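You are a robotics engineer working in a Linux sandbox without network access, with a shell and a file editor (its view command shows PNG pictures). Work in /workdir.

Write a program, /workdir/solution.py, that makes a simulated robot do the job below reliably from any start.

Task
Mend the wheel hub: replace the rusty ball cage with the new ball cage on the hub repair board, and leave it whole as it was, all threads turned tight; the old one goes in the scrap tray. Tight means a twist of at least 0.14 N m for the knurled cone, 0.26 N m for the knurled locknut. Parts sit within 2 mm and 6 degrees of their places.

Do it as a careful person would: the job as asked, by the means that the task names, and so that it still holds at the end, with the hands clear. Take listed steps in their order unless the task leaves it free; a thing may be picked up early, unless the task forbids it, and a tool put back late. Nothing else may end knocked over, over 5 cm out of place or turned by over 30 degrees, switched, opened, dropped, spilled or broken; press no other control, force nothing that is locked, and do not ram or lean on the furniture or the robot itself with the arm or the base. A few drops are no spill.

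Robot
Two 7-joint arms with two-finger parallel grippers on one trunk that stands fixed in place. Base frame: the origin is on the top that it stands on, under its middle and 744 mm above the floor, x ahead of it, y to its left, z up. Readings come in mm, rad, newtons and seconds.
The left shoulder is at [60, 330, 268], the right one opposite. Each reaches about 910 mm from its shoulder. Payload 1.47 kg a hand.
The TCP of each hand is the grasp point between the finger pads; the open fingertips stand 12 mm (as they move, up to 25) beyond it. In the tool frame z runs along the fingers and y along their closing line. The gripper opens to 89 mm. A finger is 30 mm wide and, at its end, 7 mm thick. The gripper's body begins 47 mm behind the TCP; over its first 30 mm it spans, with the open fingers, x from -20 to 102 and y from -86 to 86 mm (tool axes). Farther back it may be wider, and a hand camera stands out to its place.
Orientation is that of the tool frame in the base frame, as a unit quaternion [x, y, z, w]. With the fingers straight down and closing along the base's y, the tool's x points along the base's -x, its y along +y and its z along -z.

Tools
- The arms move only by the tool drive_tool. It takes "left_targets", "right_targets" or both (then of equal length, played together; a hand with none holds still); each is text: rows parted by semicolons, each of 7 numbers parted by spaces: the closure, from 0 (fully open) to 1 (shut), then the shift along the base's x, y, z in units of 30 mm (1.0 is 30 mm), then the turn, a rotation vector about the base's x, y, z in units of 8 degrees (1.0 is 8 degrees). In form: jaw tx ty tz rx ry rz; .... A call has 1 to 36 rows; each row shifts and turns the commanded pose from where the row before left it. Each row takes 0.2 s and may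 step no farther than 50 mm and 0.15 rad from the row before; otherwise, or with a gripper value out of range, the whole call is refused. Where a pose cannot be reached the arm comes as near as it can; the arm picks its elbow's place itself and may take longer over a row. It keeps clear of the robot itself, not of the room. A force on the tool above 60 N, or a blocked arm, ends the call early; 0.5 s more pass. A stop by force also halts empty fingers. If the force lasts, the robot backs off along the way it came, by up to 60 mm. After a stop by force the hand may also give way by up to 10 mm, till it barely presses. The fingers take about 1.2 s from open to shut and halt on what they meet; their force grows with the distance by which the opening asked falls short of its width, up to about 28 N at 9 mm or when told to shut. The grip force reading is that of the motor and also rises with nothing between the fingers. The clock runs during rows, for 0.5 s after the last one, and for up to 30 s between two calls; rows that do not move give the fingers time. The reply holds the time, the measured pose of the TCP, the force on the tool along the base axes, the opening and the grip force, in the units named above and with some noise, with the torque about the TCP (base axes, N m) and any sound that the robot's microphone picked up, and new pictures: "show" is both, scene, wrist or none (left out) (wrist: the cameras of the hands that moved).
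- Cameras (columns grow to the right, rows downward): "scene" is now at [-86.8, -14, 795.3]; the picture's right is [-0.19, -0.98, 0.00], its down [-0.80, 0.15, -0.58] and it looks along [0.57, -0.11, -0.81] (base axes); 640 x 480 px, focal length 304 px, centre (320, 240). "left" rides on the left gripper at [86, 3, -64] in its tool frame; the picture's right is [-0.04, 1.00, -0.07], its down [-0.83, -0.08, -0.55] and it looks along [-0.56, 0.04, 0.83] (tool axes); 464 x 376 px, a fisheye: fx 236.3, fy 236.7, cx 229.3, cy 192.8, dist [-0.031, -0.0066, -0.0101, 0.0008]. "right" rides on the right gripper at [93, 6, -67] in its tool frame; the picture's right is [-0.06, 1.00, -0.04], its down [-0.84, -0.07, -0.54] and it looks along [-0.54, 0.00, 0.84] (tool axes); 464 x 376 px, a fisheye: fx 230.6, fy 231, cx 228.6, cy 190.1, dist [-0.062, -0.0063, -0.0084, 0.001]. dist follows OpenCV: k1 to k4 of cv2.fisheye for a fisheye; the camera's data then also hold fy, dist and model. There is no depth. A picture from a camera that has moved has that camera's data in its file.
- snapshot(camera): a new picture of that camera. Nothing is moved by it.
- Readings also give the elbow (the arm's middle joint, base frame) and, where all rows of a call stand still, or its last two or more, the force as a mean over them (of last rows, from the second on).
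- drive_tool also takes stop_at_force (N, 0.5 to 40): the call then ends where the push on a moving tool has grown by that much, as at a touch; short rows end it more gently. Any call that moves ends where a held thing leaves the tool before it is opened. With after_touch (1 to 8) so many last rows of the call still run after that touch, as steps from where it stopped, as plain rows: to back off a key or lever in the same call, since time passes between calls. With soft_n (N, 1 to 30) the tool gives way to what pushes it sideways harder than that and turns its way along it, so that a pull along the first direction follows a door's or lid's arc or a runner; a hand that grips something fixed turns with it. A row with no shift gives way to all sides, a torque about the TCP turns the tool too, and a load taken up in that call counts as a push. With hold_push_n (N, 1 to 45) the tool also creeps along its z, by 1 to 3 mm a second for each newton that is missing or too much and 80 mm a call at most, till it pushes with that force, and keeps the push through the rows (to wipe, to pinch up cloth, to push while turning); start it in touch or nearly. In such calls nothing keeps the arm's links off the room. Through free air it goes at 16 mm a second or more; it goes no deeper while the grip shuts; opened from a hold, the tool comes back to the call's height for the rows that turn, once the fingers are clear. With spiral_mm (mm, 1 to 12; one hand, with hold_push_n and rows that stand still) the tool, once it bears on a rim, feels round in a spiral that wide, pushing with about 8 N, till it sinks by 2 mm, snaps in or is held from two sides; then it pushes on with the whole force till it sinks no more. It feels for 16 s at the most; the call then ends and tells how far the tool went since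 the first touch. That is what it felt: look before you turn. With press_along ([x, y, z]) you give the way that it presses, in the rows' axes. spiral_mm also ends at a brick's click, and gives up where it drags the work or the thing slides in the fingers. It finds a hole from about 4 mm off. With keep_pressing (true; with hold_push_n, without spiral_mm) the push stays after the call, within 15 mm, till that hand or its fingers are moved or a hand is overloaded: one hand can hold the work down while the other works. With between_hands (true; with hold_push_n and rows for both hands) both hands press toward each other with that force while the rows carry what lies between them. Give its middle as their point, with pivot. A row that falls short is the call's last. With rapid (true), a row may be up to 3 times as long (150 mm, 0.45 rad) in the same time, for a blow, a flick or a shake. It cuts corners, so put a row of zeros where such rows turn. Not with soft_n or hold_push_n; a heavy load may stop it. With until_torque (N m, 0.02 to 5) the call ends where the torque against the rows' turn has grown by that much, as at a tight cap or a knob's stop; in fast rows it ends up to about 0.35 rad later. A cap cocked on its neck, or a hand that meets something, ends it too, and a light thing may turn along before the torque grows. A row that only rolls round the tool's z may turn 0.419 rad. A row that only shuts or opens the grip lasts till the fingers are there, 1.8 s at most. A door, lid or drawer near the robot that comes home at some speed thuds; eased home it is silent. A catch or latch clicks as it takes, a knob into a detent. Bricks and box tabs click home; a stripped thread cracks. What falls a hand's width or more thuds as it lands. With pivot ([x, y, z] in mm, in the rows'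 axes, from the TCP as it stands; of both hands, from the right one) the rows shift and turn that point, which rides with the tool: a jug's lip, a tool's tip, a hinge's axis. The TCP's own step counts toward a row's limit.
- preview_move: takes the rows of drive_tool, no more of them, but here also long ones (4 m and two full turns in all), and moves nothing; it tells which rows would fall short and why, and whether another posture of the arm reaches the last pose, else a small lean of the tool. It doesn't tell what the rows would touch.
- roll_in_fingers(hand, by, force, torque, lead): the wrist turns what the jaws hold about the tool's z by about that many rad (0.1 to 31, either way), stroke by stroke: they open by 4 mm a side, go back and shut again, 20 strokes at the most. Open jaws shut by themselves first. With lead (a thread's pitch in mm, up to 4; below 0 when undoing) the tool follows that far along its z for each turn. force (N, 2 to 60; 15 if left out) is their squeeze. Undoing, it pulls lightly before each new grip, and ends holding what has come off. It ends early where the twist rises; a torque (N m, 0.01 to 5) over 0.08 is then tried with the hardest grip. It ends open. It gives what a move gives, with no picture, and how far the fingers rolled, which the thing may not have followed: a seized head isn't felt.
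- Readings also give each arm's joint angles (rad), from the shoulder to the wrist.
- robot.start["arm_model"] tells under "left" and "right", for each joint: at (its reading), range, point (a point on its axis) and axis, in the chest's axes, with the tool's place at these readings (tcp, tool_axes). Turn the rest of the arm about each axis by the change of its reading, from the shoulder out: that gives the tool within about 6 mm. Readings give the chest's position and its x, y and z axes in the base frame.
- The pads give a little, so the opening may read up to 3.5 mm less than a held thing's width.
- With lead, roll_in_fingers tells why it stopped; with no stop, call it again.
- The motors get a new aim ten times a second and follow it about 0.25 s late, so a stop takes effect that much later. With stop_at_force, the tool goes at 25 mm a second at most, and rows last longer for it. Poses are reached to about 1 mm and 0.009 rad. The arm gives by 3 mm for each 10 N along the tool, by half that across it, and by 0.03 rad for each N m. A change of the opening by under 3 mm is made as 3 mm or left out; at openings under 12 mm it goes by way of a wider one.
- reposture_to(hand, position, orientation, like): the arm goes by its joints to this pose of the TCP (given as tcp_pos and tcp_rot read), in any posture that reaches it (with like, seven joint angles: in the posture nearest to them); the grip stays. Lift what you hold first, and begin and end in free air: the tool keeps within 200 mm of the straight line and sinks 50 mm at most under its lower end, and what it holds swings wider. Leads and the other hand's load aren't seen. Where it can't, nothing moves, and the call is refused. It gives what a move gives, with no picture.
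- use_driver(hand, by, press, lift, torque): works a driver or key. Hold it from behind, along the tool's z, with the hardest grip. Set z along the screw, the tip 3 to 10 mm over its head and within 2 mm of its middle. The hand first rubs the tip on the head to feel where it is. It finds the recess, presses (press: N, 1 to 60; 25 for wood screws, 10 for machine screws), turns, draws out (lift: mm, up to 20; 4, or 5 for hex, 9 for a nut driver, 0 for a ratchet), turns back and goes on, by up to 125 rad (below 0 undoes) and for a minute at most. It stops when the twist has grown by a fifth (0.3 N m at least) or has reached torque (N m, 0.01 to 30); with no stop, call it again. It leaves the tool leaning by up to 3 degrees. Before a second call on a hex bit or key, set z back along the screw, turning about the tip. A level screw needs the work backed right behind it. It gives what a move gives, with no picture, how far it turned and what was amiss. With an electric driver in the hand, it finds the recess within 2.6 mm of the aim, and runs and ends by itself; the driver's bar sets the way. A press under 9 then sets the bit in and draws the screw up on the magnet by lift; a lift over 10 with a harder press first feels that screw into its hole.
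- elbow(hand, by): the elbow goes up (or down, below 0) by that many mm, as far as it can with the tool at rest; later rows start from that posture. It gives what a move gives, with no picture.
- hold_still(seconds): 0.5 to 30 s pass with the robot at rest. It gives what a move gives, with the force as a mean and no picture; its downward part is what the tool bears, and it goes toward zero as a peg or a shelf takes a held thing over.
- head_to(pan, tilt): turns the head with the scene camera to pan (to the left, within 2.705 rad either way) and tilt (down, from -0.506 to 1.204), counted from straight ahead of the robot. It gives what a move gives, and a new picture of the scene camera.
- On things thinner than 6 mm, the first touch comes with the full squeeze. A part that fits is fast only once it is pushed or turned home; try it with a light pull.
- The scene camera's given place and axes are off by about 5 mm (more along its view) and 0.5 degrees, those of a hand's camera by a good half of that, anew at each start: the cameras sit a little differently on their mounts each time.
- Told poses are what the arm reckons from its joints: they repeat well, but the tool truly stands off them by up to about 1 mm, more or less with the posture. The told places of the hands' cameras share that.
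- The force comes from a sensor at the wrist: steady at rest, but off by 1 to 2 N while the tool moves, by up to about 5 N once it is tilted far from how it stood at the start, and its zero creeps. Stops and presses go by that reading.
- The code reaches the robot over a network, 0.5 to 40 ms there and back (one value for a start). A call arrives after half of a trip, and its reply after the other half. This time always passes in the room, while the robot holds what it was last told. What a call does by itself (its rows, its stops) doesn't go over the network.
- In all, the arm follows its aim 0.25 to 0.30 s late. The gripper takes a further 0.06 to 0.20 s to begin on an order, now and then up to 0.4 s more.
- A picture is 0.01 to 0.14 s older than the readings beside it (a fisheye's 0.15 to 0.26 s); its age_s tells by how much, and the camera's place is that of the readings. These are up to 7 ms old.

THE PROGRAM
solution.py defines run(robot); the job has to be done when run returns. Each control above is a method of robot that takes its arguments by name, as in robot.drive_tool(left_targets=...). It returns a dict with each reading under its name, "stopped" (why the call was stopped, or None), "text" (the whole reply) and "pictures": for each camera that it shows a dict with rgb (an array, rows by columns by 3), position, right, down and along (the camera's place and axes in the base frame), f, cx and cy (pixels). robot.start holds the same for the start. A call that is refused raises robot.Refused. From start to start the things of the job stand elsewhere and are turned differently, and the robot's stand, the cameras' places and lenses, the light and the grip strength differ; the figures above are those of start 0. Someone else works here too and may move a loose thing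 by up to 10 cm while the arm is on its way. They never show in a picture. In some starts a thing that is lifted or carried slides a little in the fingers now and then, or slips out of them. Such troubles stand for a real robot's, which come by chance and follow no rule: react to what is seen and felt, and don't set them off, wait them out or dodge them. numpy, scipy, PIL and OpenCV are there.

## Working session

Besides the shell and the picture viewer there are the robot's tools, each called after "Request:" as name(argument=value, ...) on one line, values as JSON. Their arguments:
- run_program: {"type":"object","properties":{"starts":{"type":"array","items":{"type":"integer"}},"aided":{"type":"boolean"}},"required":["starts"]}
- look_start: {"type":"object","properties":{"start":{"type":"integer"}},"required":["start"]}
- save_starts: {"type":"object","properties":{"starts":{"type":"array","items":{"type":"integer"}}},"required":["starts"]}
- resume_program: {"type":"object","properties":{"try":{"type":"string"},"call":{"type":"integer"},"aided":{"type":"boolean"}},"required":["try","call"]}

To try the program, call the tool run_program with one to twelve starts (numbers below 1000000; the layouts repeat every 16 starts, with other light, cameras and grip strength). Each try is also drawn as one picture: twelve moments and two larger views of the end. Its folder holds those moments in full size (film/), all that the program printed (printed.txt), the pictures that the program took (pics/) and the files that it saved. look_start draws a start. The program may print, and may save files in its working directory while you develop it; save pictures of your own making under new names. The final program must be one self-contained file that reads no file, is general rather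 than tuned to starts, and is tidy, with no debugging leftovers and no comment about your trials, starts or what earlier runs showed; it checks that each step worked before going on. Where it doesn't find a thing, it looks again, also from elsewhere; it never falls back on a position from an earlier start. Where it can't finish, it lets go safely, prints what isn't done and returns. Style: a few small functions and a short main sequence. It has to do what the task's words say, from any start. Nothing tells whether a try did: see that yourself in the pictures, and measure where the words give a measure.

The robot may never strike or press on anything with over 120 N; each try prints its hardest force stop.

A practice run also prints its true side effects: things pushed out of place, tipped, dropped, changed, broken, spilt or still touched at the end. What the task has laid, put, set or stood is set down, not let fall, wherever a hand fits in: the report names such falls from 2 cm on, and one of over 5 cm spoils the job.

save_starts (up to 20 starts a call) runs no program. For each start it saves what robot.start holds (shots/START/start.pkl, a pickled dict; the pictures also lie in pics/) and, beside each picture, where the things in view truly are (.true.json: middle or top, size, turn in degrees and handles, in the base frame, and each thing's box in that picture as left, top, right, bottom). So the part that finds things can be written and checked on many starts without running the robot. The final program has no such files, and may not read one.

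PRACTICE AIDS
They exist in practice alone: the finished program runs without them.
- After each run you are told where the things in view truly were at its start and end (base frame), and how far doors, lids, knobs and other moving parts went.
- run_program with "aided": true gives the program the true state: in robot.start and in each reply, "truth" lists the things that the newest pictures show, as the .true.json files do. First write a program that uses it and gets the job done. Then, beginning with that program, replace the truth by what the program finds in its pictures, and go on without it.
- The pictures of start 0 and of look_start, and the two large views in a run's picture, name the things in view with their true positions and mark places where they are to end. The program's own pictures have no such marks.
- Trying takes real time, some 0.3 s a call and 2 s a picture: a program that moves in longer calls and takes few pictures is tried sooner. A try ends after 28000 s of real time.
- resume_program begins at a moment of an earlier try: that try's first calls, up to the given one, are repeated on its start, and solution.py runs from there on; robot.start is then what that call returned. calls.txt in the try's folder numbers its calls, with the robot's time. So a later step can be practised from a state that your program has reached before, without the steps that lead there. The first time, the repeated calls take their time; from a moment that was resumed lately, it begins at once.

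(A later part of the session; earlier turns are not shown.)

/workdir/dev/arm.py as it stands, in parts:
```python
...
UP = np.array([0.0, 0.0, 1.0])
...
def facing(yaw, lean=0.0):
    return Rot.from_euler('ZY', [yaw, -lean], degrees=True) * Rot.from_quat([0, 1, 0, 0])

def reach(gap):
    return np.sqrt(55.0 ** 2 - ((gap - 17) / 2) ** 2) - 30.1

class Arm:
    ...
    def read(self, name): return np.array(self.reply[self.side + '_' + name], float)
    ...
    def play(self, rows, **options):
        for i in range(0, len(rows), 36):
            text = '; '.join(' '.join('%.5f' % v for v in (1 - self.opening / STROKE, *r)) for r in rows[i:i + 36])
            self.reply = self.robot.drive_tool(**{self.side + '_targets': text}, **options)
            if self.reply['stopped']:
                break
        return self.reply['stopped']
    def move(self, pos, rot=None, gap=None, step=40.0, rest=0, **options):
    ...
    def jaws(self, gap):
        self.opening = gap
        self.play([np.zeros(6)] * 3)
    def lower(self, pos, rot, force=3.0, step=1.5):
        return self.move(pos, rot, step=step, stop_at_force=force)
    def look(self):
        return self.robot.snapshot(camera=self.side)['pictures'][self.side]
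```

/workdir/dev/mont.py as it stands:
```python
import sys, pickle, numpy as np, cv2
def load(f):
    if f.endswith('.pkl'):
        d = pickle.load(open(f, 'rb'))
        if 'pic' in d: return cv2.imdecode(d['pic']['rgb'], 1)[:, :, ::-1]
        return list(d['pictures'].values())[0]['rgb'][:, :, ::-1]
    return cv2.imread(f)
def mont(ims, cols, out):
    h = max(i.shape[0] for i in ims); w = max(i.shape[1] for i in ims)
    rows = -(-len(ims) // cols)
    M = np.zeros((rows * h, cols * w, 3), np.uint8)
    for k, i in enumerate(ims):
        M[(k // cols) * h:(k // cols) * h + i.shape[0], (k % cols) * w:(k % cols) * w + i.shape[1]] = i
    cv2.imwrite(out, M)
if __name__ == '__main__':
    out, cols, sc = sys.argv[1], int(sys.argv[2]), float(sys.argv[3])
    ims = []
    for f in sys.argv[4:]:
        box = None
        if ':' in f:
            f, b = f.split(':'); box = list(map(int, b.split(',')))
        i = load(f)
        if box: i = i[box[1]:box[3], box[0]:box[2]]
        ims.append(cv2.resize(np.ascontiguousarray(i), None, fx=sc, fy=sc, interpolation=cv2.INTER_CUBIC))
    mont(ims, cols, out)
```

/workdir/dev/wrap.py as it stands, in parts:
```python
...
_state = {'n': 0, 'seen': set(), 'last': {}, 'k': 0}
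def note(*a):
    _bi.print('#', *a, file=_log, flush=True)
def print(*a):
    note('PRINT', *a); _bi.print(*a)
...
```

View /tmp/a.png

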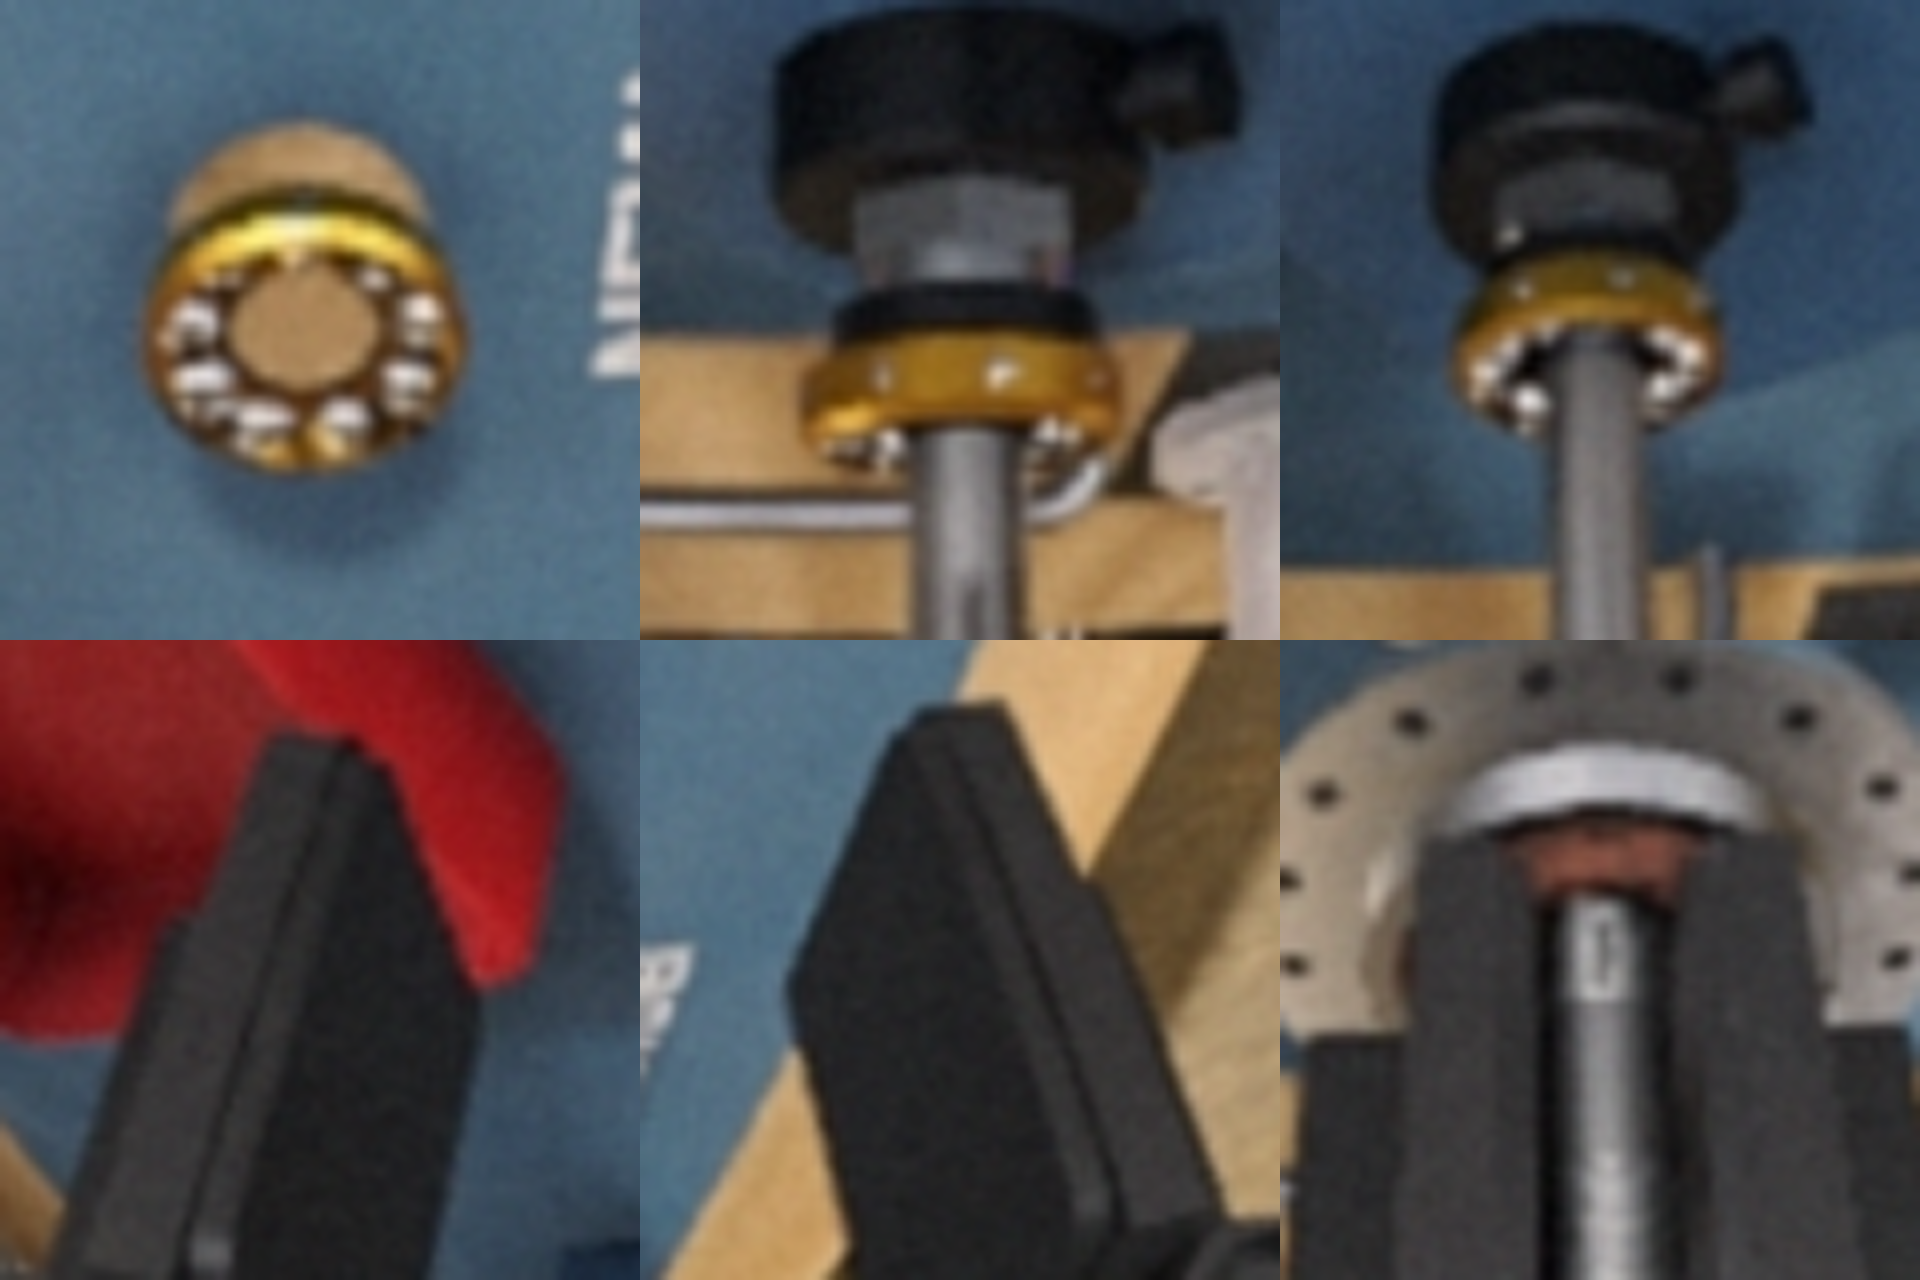

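```bash
cd /workdir; cat > dev/exp.py <<'E'

def run(robot):
    L, A = Arm(robot, 'left'), Arm(robot, 'right')
    W = facing(180)
    def hub():
        A.look()
        t = [t for t in _state['truth'] if t['name'] == 'axle stand'][0]
        return np.array([*t['centre'][:2], 0.0])
    h = hub()
    for name, top, gaps in (('flange', 126.5, (46, 48.5, 49.5, 50.5, 51.5, 52.3)), ('cage', 133.3, (19, 21.5, 22.5, 23.5, 24.5, 25.5, 27))):
        for g in gaps:
            A.move(h + (top + 31) * UP, W, gap=g + 8, step=15, rest=2); A.jaws(g)
            A.lower(h + (top + 19) * UP, W); A.play([np.zeros(6)] * 2)
            note('PROFILE', name, A.gap, round(A.pos[2] - reach(A.gap), 2), A.read('contact_force'))
        A.move(h + 165 * UP, W)
    A.move(h + 240 * UP, W, gap=32)
    A.move(h + 240 * UP, facing(270))
    for lean in (-45, -90):
        R = facing(270, lean)
        # contact point in the tool frame
        c = np.array([-15, 0, 24.6]) if lean == -45 else np.array([-15, 0, 10.])
        at = lambda z: h + z * UP - R.apply(c)
        A.move(at(200), R, gap=32); note(A.read('joint angles'), A.read('elbow'))
        A.move(at(138), R, step=15, rest=2); A.look()
        A.lower(at(127), R); A.play([np.zeros(6)] * 2)
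        note('RIM', A.pos + R.apply(c))
        A.jaws(25); A.look()
        if A.read('grip_force') < 5: A.jaws(0)
        if A.gap > 15:
            A.move(at(150), R, step=3, stop_at_force=10); A.play([np.zeros(6)] * 2); A.look()
            A.lower(at(127), R)
        A.jaws(32)
        A.move(at(200), R, step=15)
    # barrel grip and tip
    R = facing(270, -90); c = np.array([0, 0, 8.])
    A.move(at(200) + [0, -60, 0], R, gap=50)
    A.move(at(95) + [0, -60, 0], R, rest=2); A.look(); note(A.read('joint angles'), A.read('elbow'))
    A.move(at(95), R, step=4, stop_at_force=5); A.jaws(0); A.look()
    A.move(at(215), R, step=5, stop_at_force=8); A.look()
    t = np.array([533., -123, 15])
    A.move(t + 100 * UP - R.apply(c), R); note(A.read('joint angles'), A.read('elbow'))
    for lean, z in ((-40, 60), (-15, 40), (0, 29), (10, 34), (20, 38), (30, 41), (40, 43)):
        R = facing(270, lean)
        note(lean)
        A.move(t + z * UP - R.apply(c), R, rest=2); A.look()
    note(A.read('joint angles'), A.read('elbow'))
E
cat dev/arm.py dev/exp.py dev/wrap.py > solution.py; python - <<'E'
import sys; sys.path.insert(0,'/workdir/dev')
from arm import *
np.set_printoptions(suppress=True,precision=2)
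for l in (0,-45,-90,30): print(l, facing(270,l).as_matrix().T)
E
```

```text
0 [[ 0.  1. -0.]
 [ 1. -0.  0.]
 [ 0. -0. -1.]]
-45 [[ 0.    0.71  0.71]
 [ 1.   -0.    0.  ]
 [ 0.    0.71 -0.71]]
-90 [[ 0.  0.  1.]
 [ 1. -0.  0.]
 [ 0.  1. -0.]]
30 [[ 0.    0.87 -0.5 ]
 [ 1.   -0.    0.  ]
 [-0.   -0.5  -0.87]]
```

```bash
cd /workdir; sed -i 's/, (30, 41), (40, 43))/, (30, 41))/' dev/exp.py; cat dev/arm.py dev/exp.py dev/wrap.py > solution.py
```

```text
(no output)
```

Request:
resume_program(try="005_start3", call=96, aided=true)

```text
start 3: the program ran to its end; ended at 423 s after 105 calls; force stops 0; side effects: overhaul shell is still touched; picture: runs/007_start3/film.png
truly, at the start (base frame, mm): hub shell middle [331.0, -211.0, 95.0], turned 15.0 degrees; ball cage middle [558.0, -239.0, 25.0], turned 0.0 degrees; axle spacer middle [331.0, -211.0, 146.0], turned 15.0 degrees; knurled cone middle [331.0, -211.0, 135.0], turned 110.0 degrees; knurled locknut middle [331.0, -211.0, 154.0], turned 15.0 degrees; rusty ball cage middle [331.0, -211.0, 129.0], turned 15.0 degrees; overhaul scrap top [533.0, -123.0, 15.0], turned -159.0 degrees; wheel hub leaflet middle [354.0, 101.0, 137.0], turned 7.0 degrees; scrap tray middle [533.0, -123.0, 25.0], turned -159.0 degrees; hub repair board middle [416.0, -193.0, 23.0], turned 0.0 degrees; axle stand middle [331.0, -211.0, 87.0], turned 15.0 degrees
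truly, at the end (base frame, mm): ball cage middle [330.0, -210.0, 60.0], turned 27.0 degrees; hub shell middle [533.0, -123.0, 56.0], turned -18.0 degrees; ball cage middle [558.0, -239.0, 25.0], turned 0.0 degrees; axle spacer middle [270.0, -91.0, 29.0], turned 46.0 degrees; knurled cone middle [270.0, -91.0, 18.0], turned 127.0 degrees; knurled locknut middle [391.0, -91.0, 15.0], turned -169.0 degrees; rusty ball cage middle [557.0, -80.0, 28.0], turned -162.0 degrees; overhaul scrap top [534.0, -124.0, 15.0], turned -159.0 degrees; scrap tray middle [534.0, -124.0, 25.0], turned -159.0 degrees; hub repair board middle [416.0, -193.0, 23.0], turned 0.0 degrees; axle stand middle [330.0, -211.0, 87.0], turned 34.0 degrees; wheel hub leaflet middle [354.0, 101.0, 137.0], turned 7.0 degrees; folded blue t-shirt middle [838.0, -37.0, 29.0]; folded blue t-shirt middle [840.0, -32.0, 49.0]; folded blue t-shirt middle [845.0, -32.0, 9.0]
solution.py:41: UserWarning: Gimbal lock detected. Setting third angle to zero since it is not possible to uniquely determine all angles.
  stopped = self.play([np.r_[shift / 30, np.degrees(turn) / 8] / n] * n + [np.zeros(6)] * rest, **options)
```

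```bash
cd /workdir; grep PROFILE runs/007_start3/log.txt; grep -v "PIC\|TRUE [kasb]" runs/007_start3/log.txt | cut -c1-150 | sed -n '/^57 /,$p'
```

```text
# PROFILE flange 45.6 126.19 [-0.5 -0.5  0.4]
# PROFILE flange 49.3 125.42 [-0.3 -0.4  0.4]
# PROFILE flange 49.3 125.72 [-0.2 -0.5  1. ]
# PROFILE flange 49.9 124.92 [ 0.  -0.2  0.4]
# PROFILE flange 51.2 123.83 [ 0.  -0.3  0. ]
# PROFILE flange 52.0 123.06 [-0.4 -0.1  0.2]
# PROFILE cage 19.2 133.11 [-0.1 -0.2  0.7]
# PROFILE cage 21.1 133.14 [ 0.  -0.3  0.8]
# PROFILE cage 22.4 133.07 [-0.3  0.2  0.1]
# PROFILE cage 23.2 132.09 [-0.3 -0.2  0.7]
# PROFILE cage 24.3 131.52 [-0.3 -0.3  0.6]
# PROFILE cage 25.3 131.16 [-0.2 -0.4  0.4]
# PROFILE cage 27.2 131.44 [-0.4 -0.3  0.6]
57 359s move 329.6,-210.9,240.4 R-90.3,0,0.2 F0.1,-0.2,0.1 T0 g32.3/0.1  
58 361s move 329.9,-217.9,228.2 R-90.2,45.3,0.2 F-0.3,-1.5,0.5 T0 g32.3/0  
# [ 0.9  -1.12 -0.98  2.8  -0.09  0.97 -1.31] [ -63.  -552.9  422. ]
59 363s move 329.5,-217.7,166 R-90.1,44.8,-0.1 F-0.1,-0.4,0.6 T0.02 g32.3/0  
61 365s lower>move 329.7,-217.9,156.1 R-90.1,44.8,-0.1 F0.1,-0.5,-0.1 T0.04 g32.8/1.4 saf=3.0 stopped in row 8: TOUCH
    TRUE rusty ball cage 329 -211 129 yaw 34.0 tilt 0
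62 366s  329.7,-217.7,156.7 R-90.1,44.8,-0.1 F-0.1,-0.5,0.1 T0.02 g32.8/1.6  
    TRUE hub shell 330 -211 96 yaw 34.0 tilt 0
    TRUE rusty ball cage 329 -210 130 yaw 34.0 tilt 0
# RIM [ 329.7  -210.91  128.7 ]
63 367s jaws 329.8,-217.6,156.5 R-90.1,44.8,0.1 F0,-0.5,0.9 T0.03 g32.8/26  
65 370s move 329.5,-218,179.4 R-90,45.2,0.1 F0,-0.5,-0.4 T0.02 g32.8/25.6 saf=10 
    TRUE hub shell 330 -210 118 yaw 34.0 tilt 1
    TRUE rusty ball cage 329 -210 153 yaw 34.0 tilt 1
66 370s  329.3,-218,179.1 R-90,45.2,0 F-0.5,-0.6,-0.3 T-0.03 g32.8/26.3  
    TRUE rusty ball cage 329 -210 152 yaw 34.0 tilt 1
68 374s lower>move 330.2,-218,156.1 R-90,45.2,0 F-0.2,-0.7,1 T0.02 g32.8/26.2 saf=3.0 stopped in row 16: TOUCH
    TRUE hub shell 330 -210 95 yaw 34.0 tilt 0
69 376s jaws 329.4,-218,155.8 R-90,45.2,0 F0,-0.7,0.8 T0.02 g32.8/1.7  
    TRUE hub shell 329 -210 95 yaw 34.0 tilt 0
    TRUE rusty ball cage 329 -210 129 yaw 34.0 tilt 0
70 378s move 330,-217.5,227.7 R-90,45.1,0 F-0.2,-0.5,-0.6 T0.01 g32.8/1.3  
    TRUE hub shell 330 -211 166 yaw 34.0 tilt 1
    TRUE rusty ball cage 330 -210 201 yaw 34.0 tilt 1
71 379s move 329.4,-221.2,215.3 R-89.5,90,0 F1,-0.6,1.1 T0.19 g32.3/0.1  
    TRUE hub shell 330 -212 95 yaw 32.0 tilt 0
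    TRUE rusty ball cage 330 -212 129 yaw 42.0 tilt 0
# [ 0.97 -1.41 -1.71  2.79  0.06  0.97 -1.81] [ -60.8 -599.1  307. ]
72 381s move 329.4,-221.3,153 R-89.9,89.8,-0.1 F0.7,-1,1.1 T0.16 g32.3/0  
74 383s lower>move 329.6,-220.7,145.6 R-71.8,89.8,18.6 F0.5,-1.3,1.5 T0.13 g32.3/0 saf=3.0 stopped in row 8: TOUCH
    TRUE hub shell 330 -211 95 yaw 32.0 tilt 0
75 384s  329.6,-220.7,145.6 R-71.7,89.8,18.6 F0.2,-1,1.7 T0.07 g32.3/0.1  
# RIM [ 329.6 -210.7  130.6]
76 386s jaws 329.4,-221.8,145.7 R-71.8,89.8,18.6 F0.6,-0.9,2 T0.11 g25.6/1.2  
    TRUE hub shell 330 -211 95 yaw 33.0 tilt 0
    TRUE rusty ball cage 329 -211 129 yaw 42.0 tilt 0
78 387s jaws 329.4,-221.9,145.7 R-71.7,89.8,18.6 F0.2,-0.7,1.1 T0.08 g25.6/24.8  
79 389s move 330.4,-220.9,165.5 R71.6,89.8,161.5 F0.3,-0.5,0.9 T0.09 g25.6/24.8 saf=10 
    TRUE rusty ball cage 330 -210 149 yaw 43.0 tilt 0
80 390s  330.6,-221,165.3 R63.5,89.7,153.4 F0,-0.7,0.7 T0.05 g25.6/24.9  
82 394s lower>move 330.3,-221.1,145.8 R63.5,89.7,153.4 F0.3,-1,1.5 T0.09 g25.6/24.7 saf=3.0 stopped in row 16: TOUCH
    TRUE rusty ball cage 330 -210 129 yaw 43.0 tilt 0
83 395s jaws 330.2,-221,145.8 R63.5,89.7,153.4 F0.2,-0.7,1.3 T0.08 g31.7/0.1  
84 397s move 330.1,-221.5,214.9 R-78.7,89.7,11.3 F0.6,-0.8,0.9 T0.13 g31.7/0.1  
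85 398s move 329,-279.6,200.2 R-63.4,89.7,26.5 F0.6,-1.1,0.6 T0.14 g49.6/0  
86 399s move 329.6,-278.7,94.7 R90.1,89.9,179.9 F0.9,-0.7,1.2 T0.18 g49.6/0.2  
# [ 1.07 -1.43 -2.08  2.54 -0.14  1.11 -2.02] [ -41.  -609.   283.1]
88 403s move 330.3,-218.8,95.1 R90.1,89.9,179.9 F0.8,-1,1 T0.16 g49.6/0 saf=5 
89 405s jaws 330.3,-218.9,95.1 R90.1,89.9,179.9 F0.8,-1,0.9 T0.16 g22.7/27.8  
91 410s move 330.5,-218.9,214.9 R90.1,89.9,179.9 F0.9,-1.1,0.2 T0.17 g22.7/27.4 saf=8 
    TRUE hub shell 330 -211 214 yaw 33.0 tilt 0
    TRUE rusty ball cage 330 -210 249 yaw 43.0 tilt 0
93 413s move 532.9,-131.3,114.4 R-90,90,0 F0.3,-1,0.3 T0.1 g22.7/28  
    TRUE hub shell 533 -123 114 yaw 33.0 tilt 0
    TRUE rusty ball cage 532 -123 149 yaw 43.0 tilt 0
# [ 1.87 -1.7  -1.86  2.13 -0.05  0.69 -1.84] [ 193.2 -591.   215.9]
# -40
94 416s move 532.4,-127.2,81 R-90.1,39.9,-0.1 F0.1,-0.4,-0.4 T0.03 g22.7/28  
    TRUE hub shell 532 -122 74 yaw 22.0 tilt 50
    TRUE rusty ball cage 532 -95 96 yaw 32.0 tilt 50
# -15
96 418s move 533.2,-124.7,63.5 R-90.2,15,0.1 F-0.1,-0.4,-0.7 T0.01 g22.7/27.9  
    TRUE hub shell 533 -123 56 yaw 9.0 tilt 75
    TRUE rusty ball cage 533 -90 64 yaw 14.0 tilt 75
# 0
98 419s move 533.8,-123.9,51.9 R-90.1,-0.2,0 F-0.1,-0.1,-0.9 T0 g22.7/27.9  
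    TRUE hub shell 533 -124 44 yaw 0.0 tilt 90
    TRUE rusty ball cage 534 -90 43 yaw -1.0 tilt 91
# 10
100 420s move 533.5,-121.5,57.3 R-90,-10,-0.1 F0.1,-0.6,-1 T-0.01 g22.7/28  
    TRUE hub shell 533 -123 49 yaw -7.0 tilt 100
    TRUE rusty ball cage 534 -84 40 yaw -20.0 tilt 124
# 20
102 422s move 532.9,-120.1,60.6 R-90.1,-19.8,0.1 F-0.2,-0.3,-1 T-0.01 g22.7/27.7  
    TRUE hub shell 533 -123 53 yaw -12.0 tilt 110
    TRUE rusty ball cage 557 -80 28 yaw -162.0 tilt 90
# 30
104 423s move 532.9,-118.7,62.9 R-90.2,-30.3,0.3 F0,-0.1,-1.3 T-0.01 g22.7/27.7  
    TRUE hub shell 533 -123 56 yaw -18.0 tilt 120
# [ 3.04 -0.84 -2.22  1.68 -1.    1.5  -0.41] [ 302.2 -312.9  441.1]
```

View /workdir/runs/007_start3/film.png

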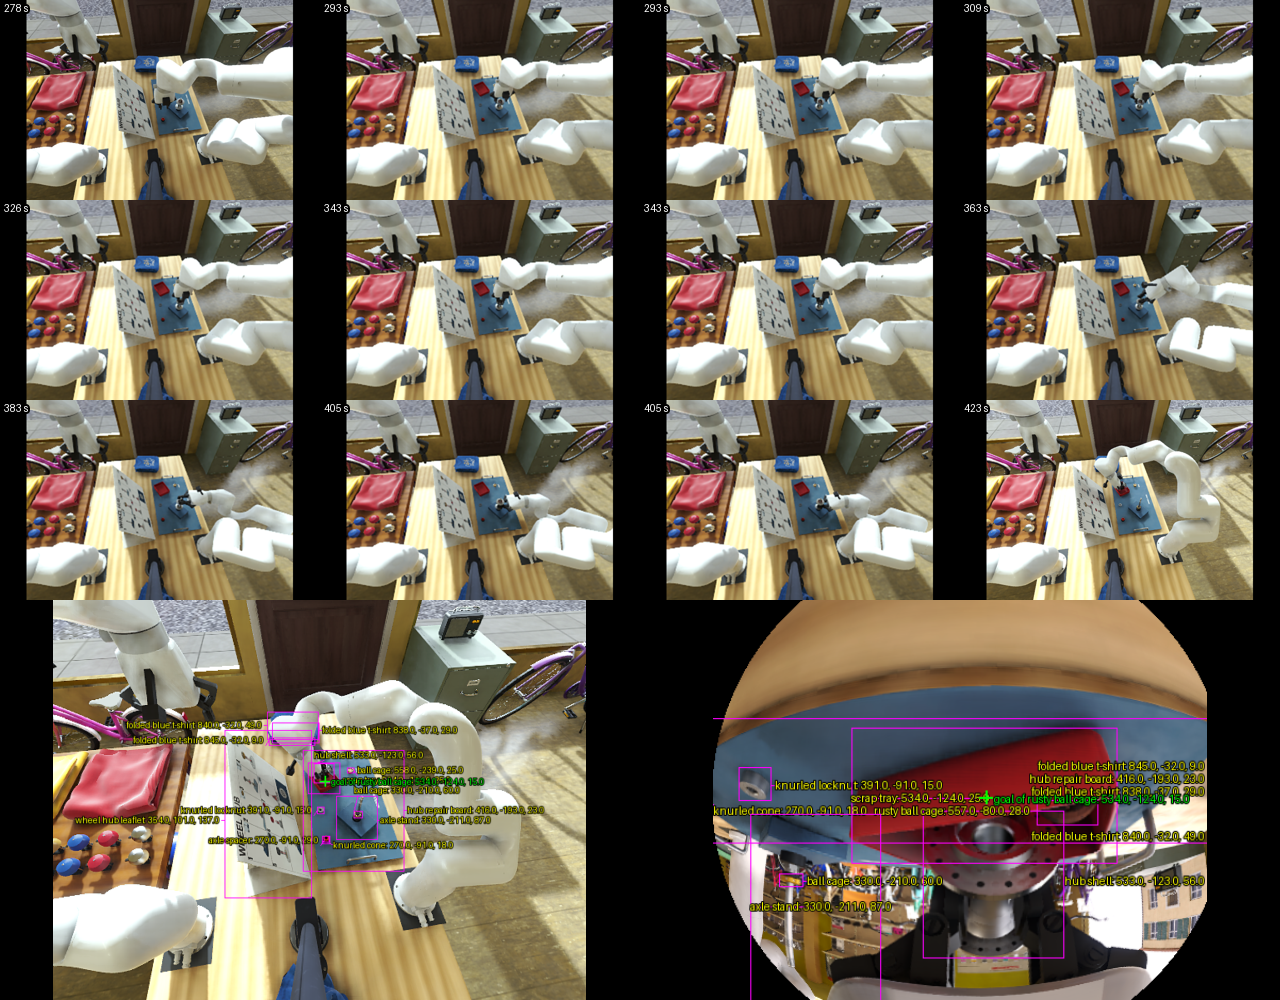

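```bash
cd /workdir; cat > dev/kin.py <<'E'
import sys; sys.path.insert(0,'/workdir/dev')
from arm import *
import pickle, json
from scipy.optimize import least_squares
np.set_printoptions(suppress=True,precision=2,linewidth=200)
def start(s): return pickle.load(open(f'/workdir/shots/{s}/start.pkl','rb'))
def truth(s):
    out={}
    for c in ('scene','left','right'):
        d=json.load(open(f'/workdir/shots/{s}/pics/000_{c}.true.json')); d=d if isinstance(d,list) else d.get('things',d)
        for t in d:
            n=t['name']
            if n=='ball cage' and t['centre'][2]<40: n='new'
            out[n]=t
    return out
if __name__=='__main__':
    S=start(0); print(S['arm_model']['left'])
    for s in range(16):
        S=start(s); T=truth(s); h=np.array(T['axle stand']['centre']); l=T['wheel hub leaflet']
        print(s,np.array(S['left_tcp_pos']).round(),np.array(S['left_joint angles']),np.array(S['right_tcp_pos']).round(),'hub',h[:2],T['axle stand']['yaw'],'leaf',np.array(l['centre'])[:2]-h[:2],l['size'],l['yaw'],'tray',np.array(T['scrap tray']['centre'])[:2]-h[:2],'new',np.array(T['new']['centre'])[:2]-h[:2])
E
python dev/kin.py
```

```text
{'at': [0.78924, -0.03456, 0.1871, 1.59453, 0.00576, 1.58424, -2.16613], 'range': [[-3.05433, 3.05433], [-2.02458, 2.05949], [-3.05433, 3.05433], [-0.05236, 3.15905], [-3.05433, 3.05433], [-1.65806, 3.10669], [-3.05433, 3.05433]], 'point': [[60.0, 330.0, 0.0], [60.0, 330.0, 0.0], [52.9, 337.2, 292.9], [82.3, 293.7, 294.6], [273.2, 10.3, 375.6], [273.2, 10.3, 375.6], [315.6, -52.3, 278.3]], 'axis': [[0.0, 0.0, -1.0], [0.7099, 0.7044, 0.0], [0.0243, -0.0245, -0.9994], [0.8284, 0.5601, 0.0064], [-0.56, 0.8284, -0.0101], [0.8285, 0.5601, 0.0006], [0.0014, -0.0032, 1.0]], 'slides': [False, False, False, False, False, False, False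], 'tcp': [315.4, -51.9, 128.5], 'tool_axes': [[-1.0, 0.0009, 0.0014], [0.0009, 1.0, 0.0032], [-0.0014, 0.0032, -1.0]]}
0 [315. -52. 396.] [ 0.79 -0.04  0.19  1.59  0.01  1.58 -2.17] [ 405. -490.  374.] hub [ 346. -234.] -12.0 leaf [-25. 355.] [419.0, 192.0, 265.0] -10.0 tray [201. 122.] new [201. -25.]
1 [386. -64. 323.] [ 0.72  0.11  0.17  1.64 -0.02  1.39 -2.25] [ 428. -501.  367.] hub [ 320. -238.] -13.0 leaf [ -1. 325.] [408.0, 187.0, 258.0] 4.0 tray [175. 110.] new [188. -20.]
2 [318. -41. 370.] [ 0.81 -0.08  0.14  1.72  0.01  1.5  -2.19] [ 431. -474.  301.] hub [ 350. -249.] 15.0 leaf [-63. 352.] [404.0, 185.0, 255.0] -15.0 tray [212. -98.] new [189. -16.]
3 [463.  16. 351.] [ 0.43  0.12  0.25  1.54 -0.03  1.48 -2.46] [ 401. -508.  338.] hub [ 331. -211.] 15.0 leaf [ 23. 312.] [435.0, 200.0, 275.0] 7.0 tray [202.  88.] new [227. -28.]
4 [391. -12. 398.] [ 0.52  0.02  0.29  1.53 -0.01  1.59 -2.34] [ 366. -536.  364.] hub [ 350. -197.] -7.0 leaf [  5. 351.] [394.0, 181.0, 249.0] 3.0 tray [ 146. -112.] new [217. -14.]
5 [316. -52. 377.] [ 0.96 -0.05  0.02  1.67  0.    1.52 -2.16] [ 332. -376.  367.] hub [ 335. -230.] 4.0 leaf [ 26. 361.] [441.0, 202.0, 278.0] -2.0 tray [116.  94.] new [185.  12.]
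6 [386. -63. 314.] [ 0.72  0.11  0.17  1.66 -0.02  1.37 -2.25] [ 369. -449.  355.] hub [ 324. -206.] 16.0 leaf [ 79. 350.] [388.0, 178.0, 245.0] 1.0 tray [184.  88.] new [201. -34.]
7 [462.  28. 338.] [ 0.46  0.09  0.19  1.62 -0.02  1.43 -2.48] [ 462. -452.  336.] hub [ 351. -202.] -7.0 leaf [ 38. 336.] [393.0, 180.0, 248.0] 19.0 tray [199.  91.] new [213.   5.]
8 [319. -28. 413.] [ 0.82 -0.08  0.12  1.6   0.01  1.62 -2.21] [ 443. -460.  393.] hub [ 323. -254.] 1.0 leaf [ 85. 331.] [417.0, 191.0, 263.0] -5.0 tray [190.  28.] new [184. -55.]
9 [391.  -2. 405.] [ 0.71  0.01  0.07  1.52  0.    1.61 -2.35] [ 365. -374.  366.] hub [ 342. -173.] 9.0 leaf [-26. 316.] [388.0, 178.0, 245.0] 20.0 tray [180.  89.] new [197. -16.]Traceback (most recent call last):
  File "/workdir/dev/kin.py", line 20, in <module>
    print(s,np.array(S['left_tcp_pos']).round(),np.array(S['left_joint angles']),np.array(S['right_tcp_pos']).round(),'hub',h[:2],T['axle stand']['yaw'],'leaf',np.array(l['centre'])[:2]-h[:2],l['size'],l['yaw'],'tray',np.array(T['scrap tray']['centre'])[:2]-h[:2],'new',np.array(T['new']['centre'])[:2]-h[:2])
                                                                                                                                                                                                                                   ~^^^^^^^^^^^^^^
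KeyError: 'scrap tray'
```

```bash
cd /workdir; python - <<'E'
import sys; sys.path.insert(0,'dev')
from kin import *
names={}
for s in range(16):
    for n,t in truth(s).items(): names.setdefault(n,[]).append((s,t.get('centre'),t.get('size')))
for n,v in names.items(): print(n,len(v),v[0])
E
python dev/mont.py /tmp/a.png 3 1.4 runs/004_start3/ov0.pkl runs/004_start8/hh.pkl runs/007_start3/p087_right.pkl shots/9/pics/000_scene.png:100,104,564,480 shots/5/pics/000_left.png runs/004_start5/h270.pkl
```

```text
new 16 (0, [547.0, -259.0, 23.0], [28.0, 28.0, 8.0])
hub shell 16 (0, [346.0, -234.0, 98.0], [56.0, 56.0, 78.0])
ball cage 5 (0, [346.0, -234.0, 136.0], [28.0, 28.0, 8.0])
axle spacer 8 (0, [346.0, -234.0, 153.0], [19.0, 19.0, 9.0])
knurled cone 16 (0, [346.0, -234.0, 141.0], [27.0, 27.0, 15.0])
knurled locknut 16 (0, [346.0, -234.0, 163.0], [26.0, 26.0, 9.0])
overhaul scrap 16 (0, None, [105.0, 78.0])
wheel hub leaflet 16 (0, [321.0, 121.0, 129.0], [419.0, 192.0, 265.0])
axle stand 16 (0, [346.0, -234.0, 90.0], [129.0, 91.0, 163.0])
hub repair board 16 (0, [401.0, -216.0, 21.0], [496.0, 289.0, 49.0])
scrap tray 14 (0, [547.0, -112.0, 22.0], [111.0, 84.0, 26.0])
rusty ball cage 7 (3, [331.0, -211.0, 129.0], [26.0, 26.0, 7.0])
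folded blue t-shirt 1 (14, [824.0, -56.0, 46.0], None)
```

View /tmp/a.png

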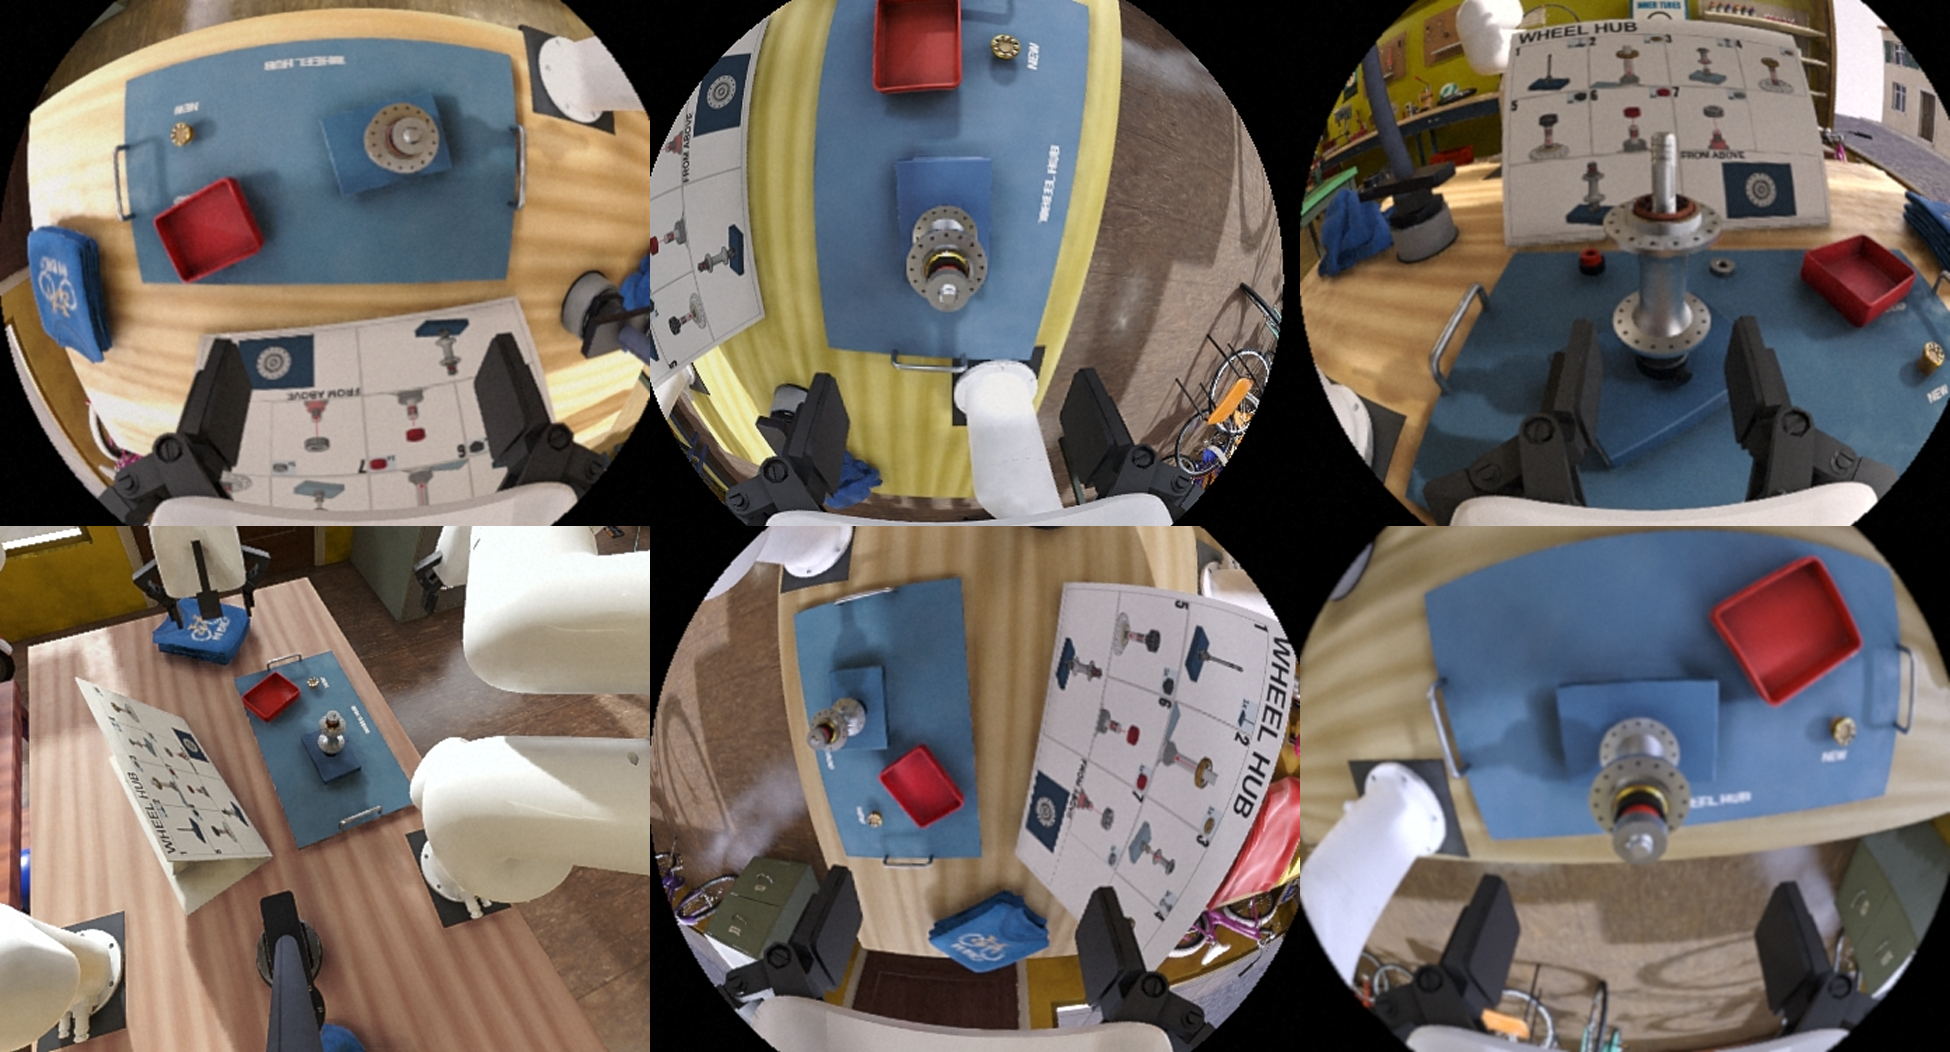

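```bash
cd /workdir; cat > dev/kin2.py <<'E'
from kin import *
M=start(0)['arm_model']
def fk(side,q):
    m=M[side]; R=Rot.identity(); t=np.zeros(3); pts=[]
    for p,a,q0,qq in zip(m['point'],m['axis'],m['at'],q):
        p=np.array(p); pts.append(R.apply(p)+t)
        r=Rot.from_rotvec(np.array(a)*(qq-q0))
        t=t+R.apply(p-r.apply(p)); R=R*r
    pts.append(R.apply(m['tcp'])+t)
    return np.array(pts)+[0,0,268], R*Rot.from_matrix(np.array(m['tool_axes']).T)
def ik(side,pos,rot,q0,w=0.02):
    lim=np.array(M[side]['range'])
    def f(q):
        P,R=fk(side,q); return np.r_[(P[-1]-pos)/100,(R*rot.inv()).as_rotvec(),w*(q-q0)*[.2,.2,1,.2,.2,.2,.05]]
    r=least_squares(f,q0,bounds=lim.T); return r.x,np.linalg.norm(r.fun[:6])
def seg(P): return np.concatenate([np.linspace(a,b,12) for a,b in zip(P[:-1],P[1:])])
def leaf(l):
    L,W,H=l['size']; u,v=np.meshgrid(np.linspace(-.5,.5,40),np.linspace(-1,1,61))
    return Rot.from_euler('z',l['yaw'],degrees=True).apply(np.c_[u.ravel()*L,v.ravel()*W/2,(1-abs(v.ravel()))*H])+[*l['centre'][:2],0]
if __name__=='__main__':
  for d in (135,150,165):
    for lean in (40,):
        for roll in (90,-90):
            out=[];Q=[]
            for s in (1,3,8,9,13,14):
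                T=truth(s); h=np.array([*T['axle stand']['centre'][:2],30])
                R=facing(d+180,lean)*Rot.from_euler('z',roll,degrees=True)
                p=h+[-42,12,0]-R.apply([0,0,24])
                q,e=ik('left',p,R,np.array([1.2,0,0,1.9,0,1.3,-1.8 if roll<0 else -1.]))
                P,_=fk('left',q); S=seg(P)
                out.append([e,np.linalg.norm(S[:,None]-leaf(T['wheel hub leaflet'])[None],axis=2).min(),np.linalg.norm(S[:,None]-np.linspace([10,0,80],[-100,0,795],30)[None],axis=2).min(),np.linalg.norm(S-[60,-330,268],axis=1).min()]);Q.append(q)
            out=np.array(out); print(d,lean,roll,'cam',R.apply([86,0,-88]).round(),'err',out[:,0].max().round(2),'leaf/pole/shoulder',out[:,1:].min(0).round(),Q[1])
E
cd dev; python kin2.py
```

```text
135 40 90 cam [ 21. 101.  67.] err 0.0 leaf/pole/shoulder [ 60. 106. 205.] [ 1.49  0.57 -0.03  2.2   1.13 -0.45  1.05]
135 40 -90 cam [-101.  -21.   67.] err 0.0 leaf/pole/shoulder [ 60. 106. 243.] [ 1.14  0.44  0.01  2.12 -1.92  0.25  0.64]
150 40 90 cam [ -6. 103.  67.] err 0.0 leaf/pole/shoulder [101. 184. 217.] [ 1.24  0.45 -0.    2.12 -1.55  0.44 -2.57]
150 40 -90 cam [-92. -46.  67.] err 0.0 leaf/pole/shoulder [101. 184. 217.] [ 1.24  0.45 -0.    2.12 -1.55  0.44  0.57]
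165 40 90 cam [-32.  98.  67.] err 0.0 leaf/pole/shoulder [112. 161. 192.] [ 1.33  0.49 -0.    2.04 -1.26  0.63 -2.57]
165 40 -90 cam [-77. -68.  67.] err 0.0 leaf/pole/shoulder [112. 161. 192.] [ 1.33  0.49 -0.01  2.04 -1.26  0.63  0.57]
```

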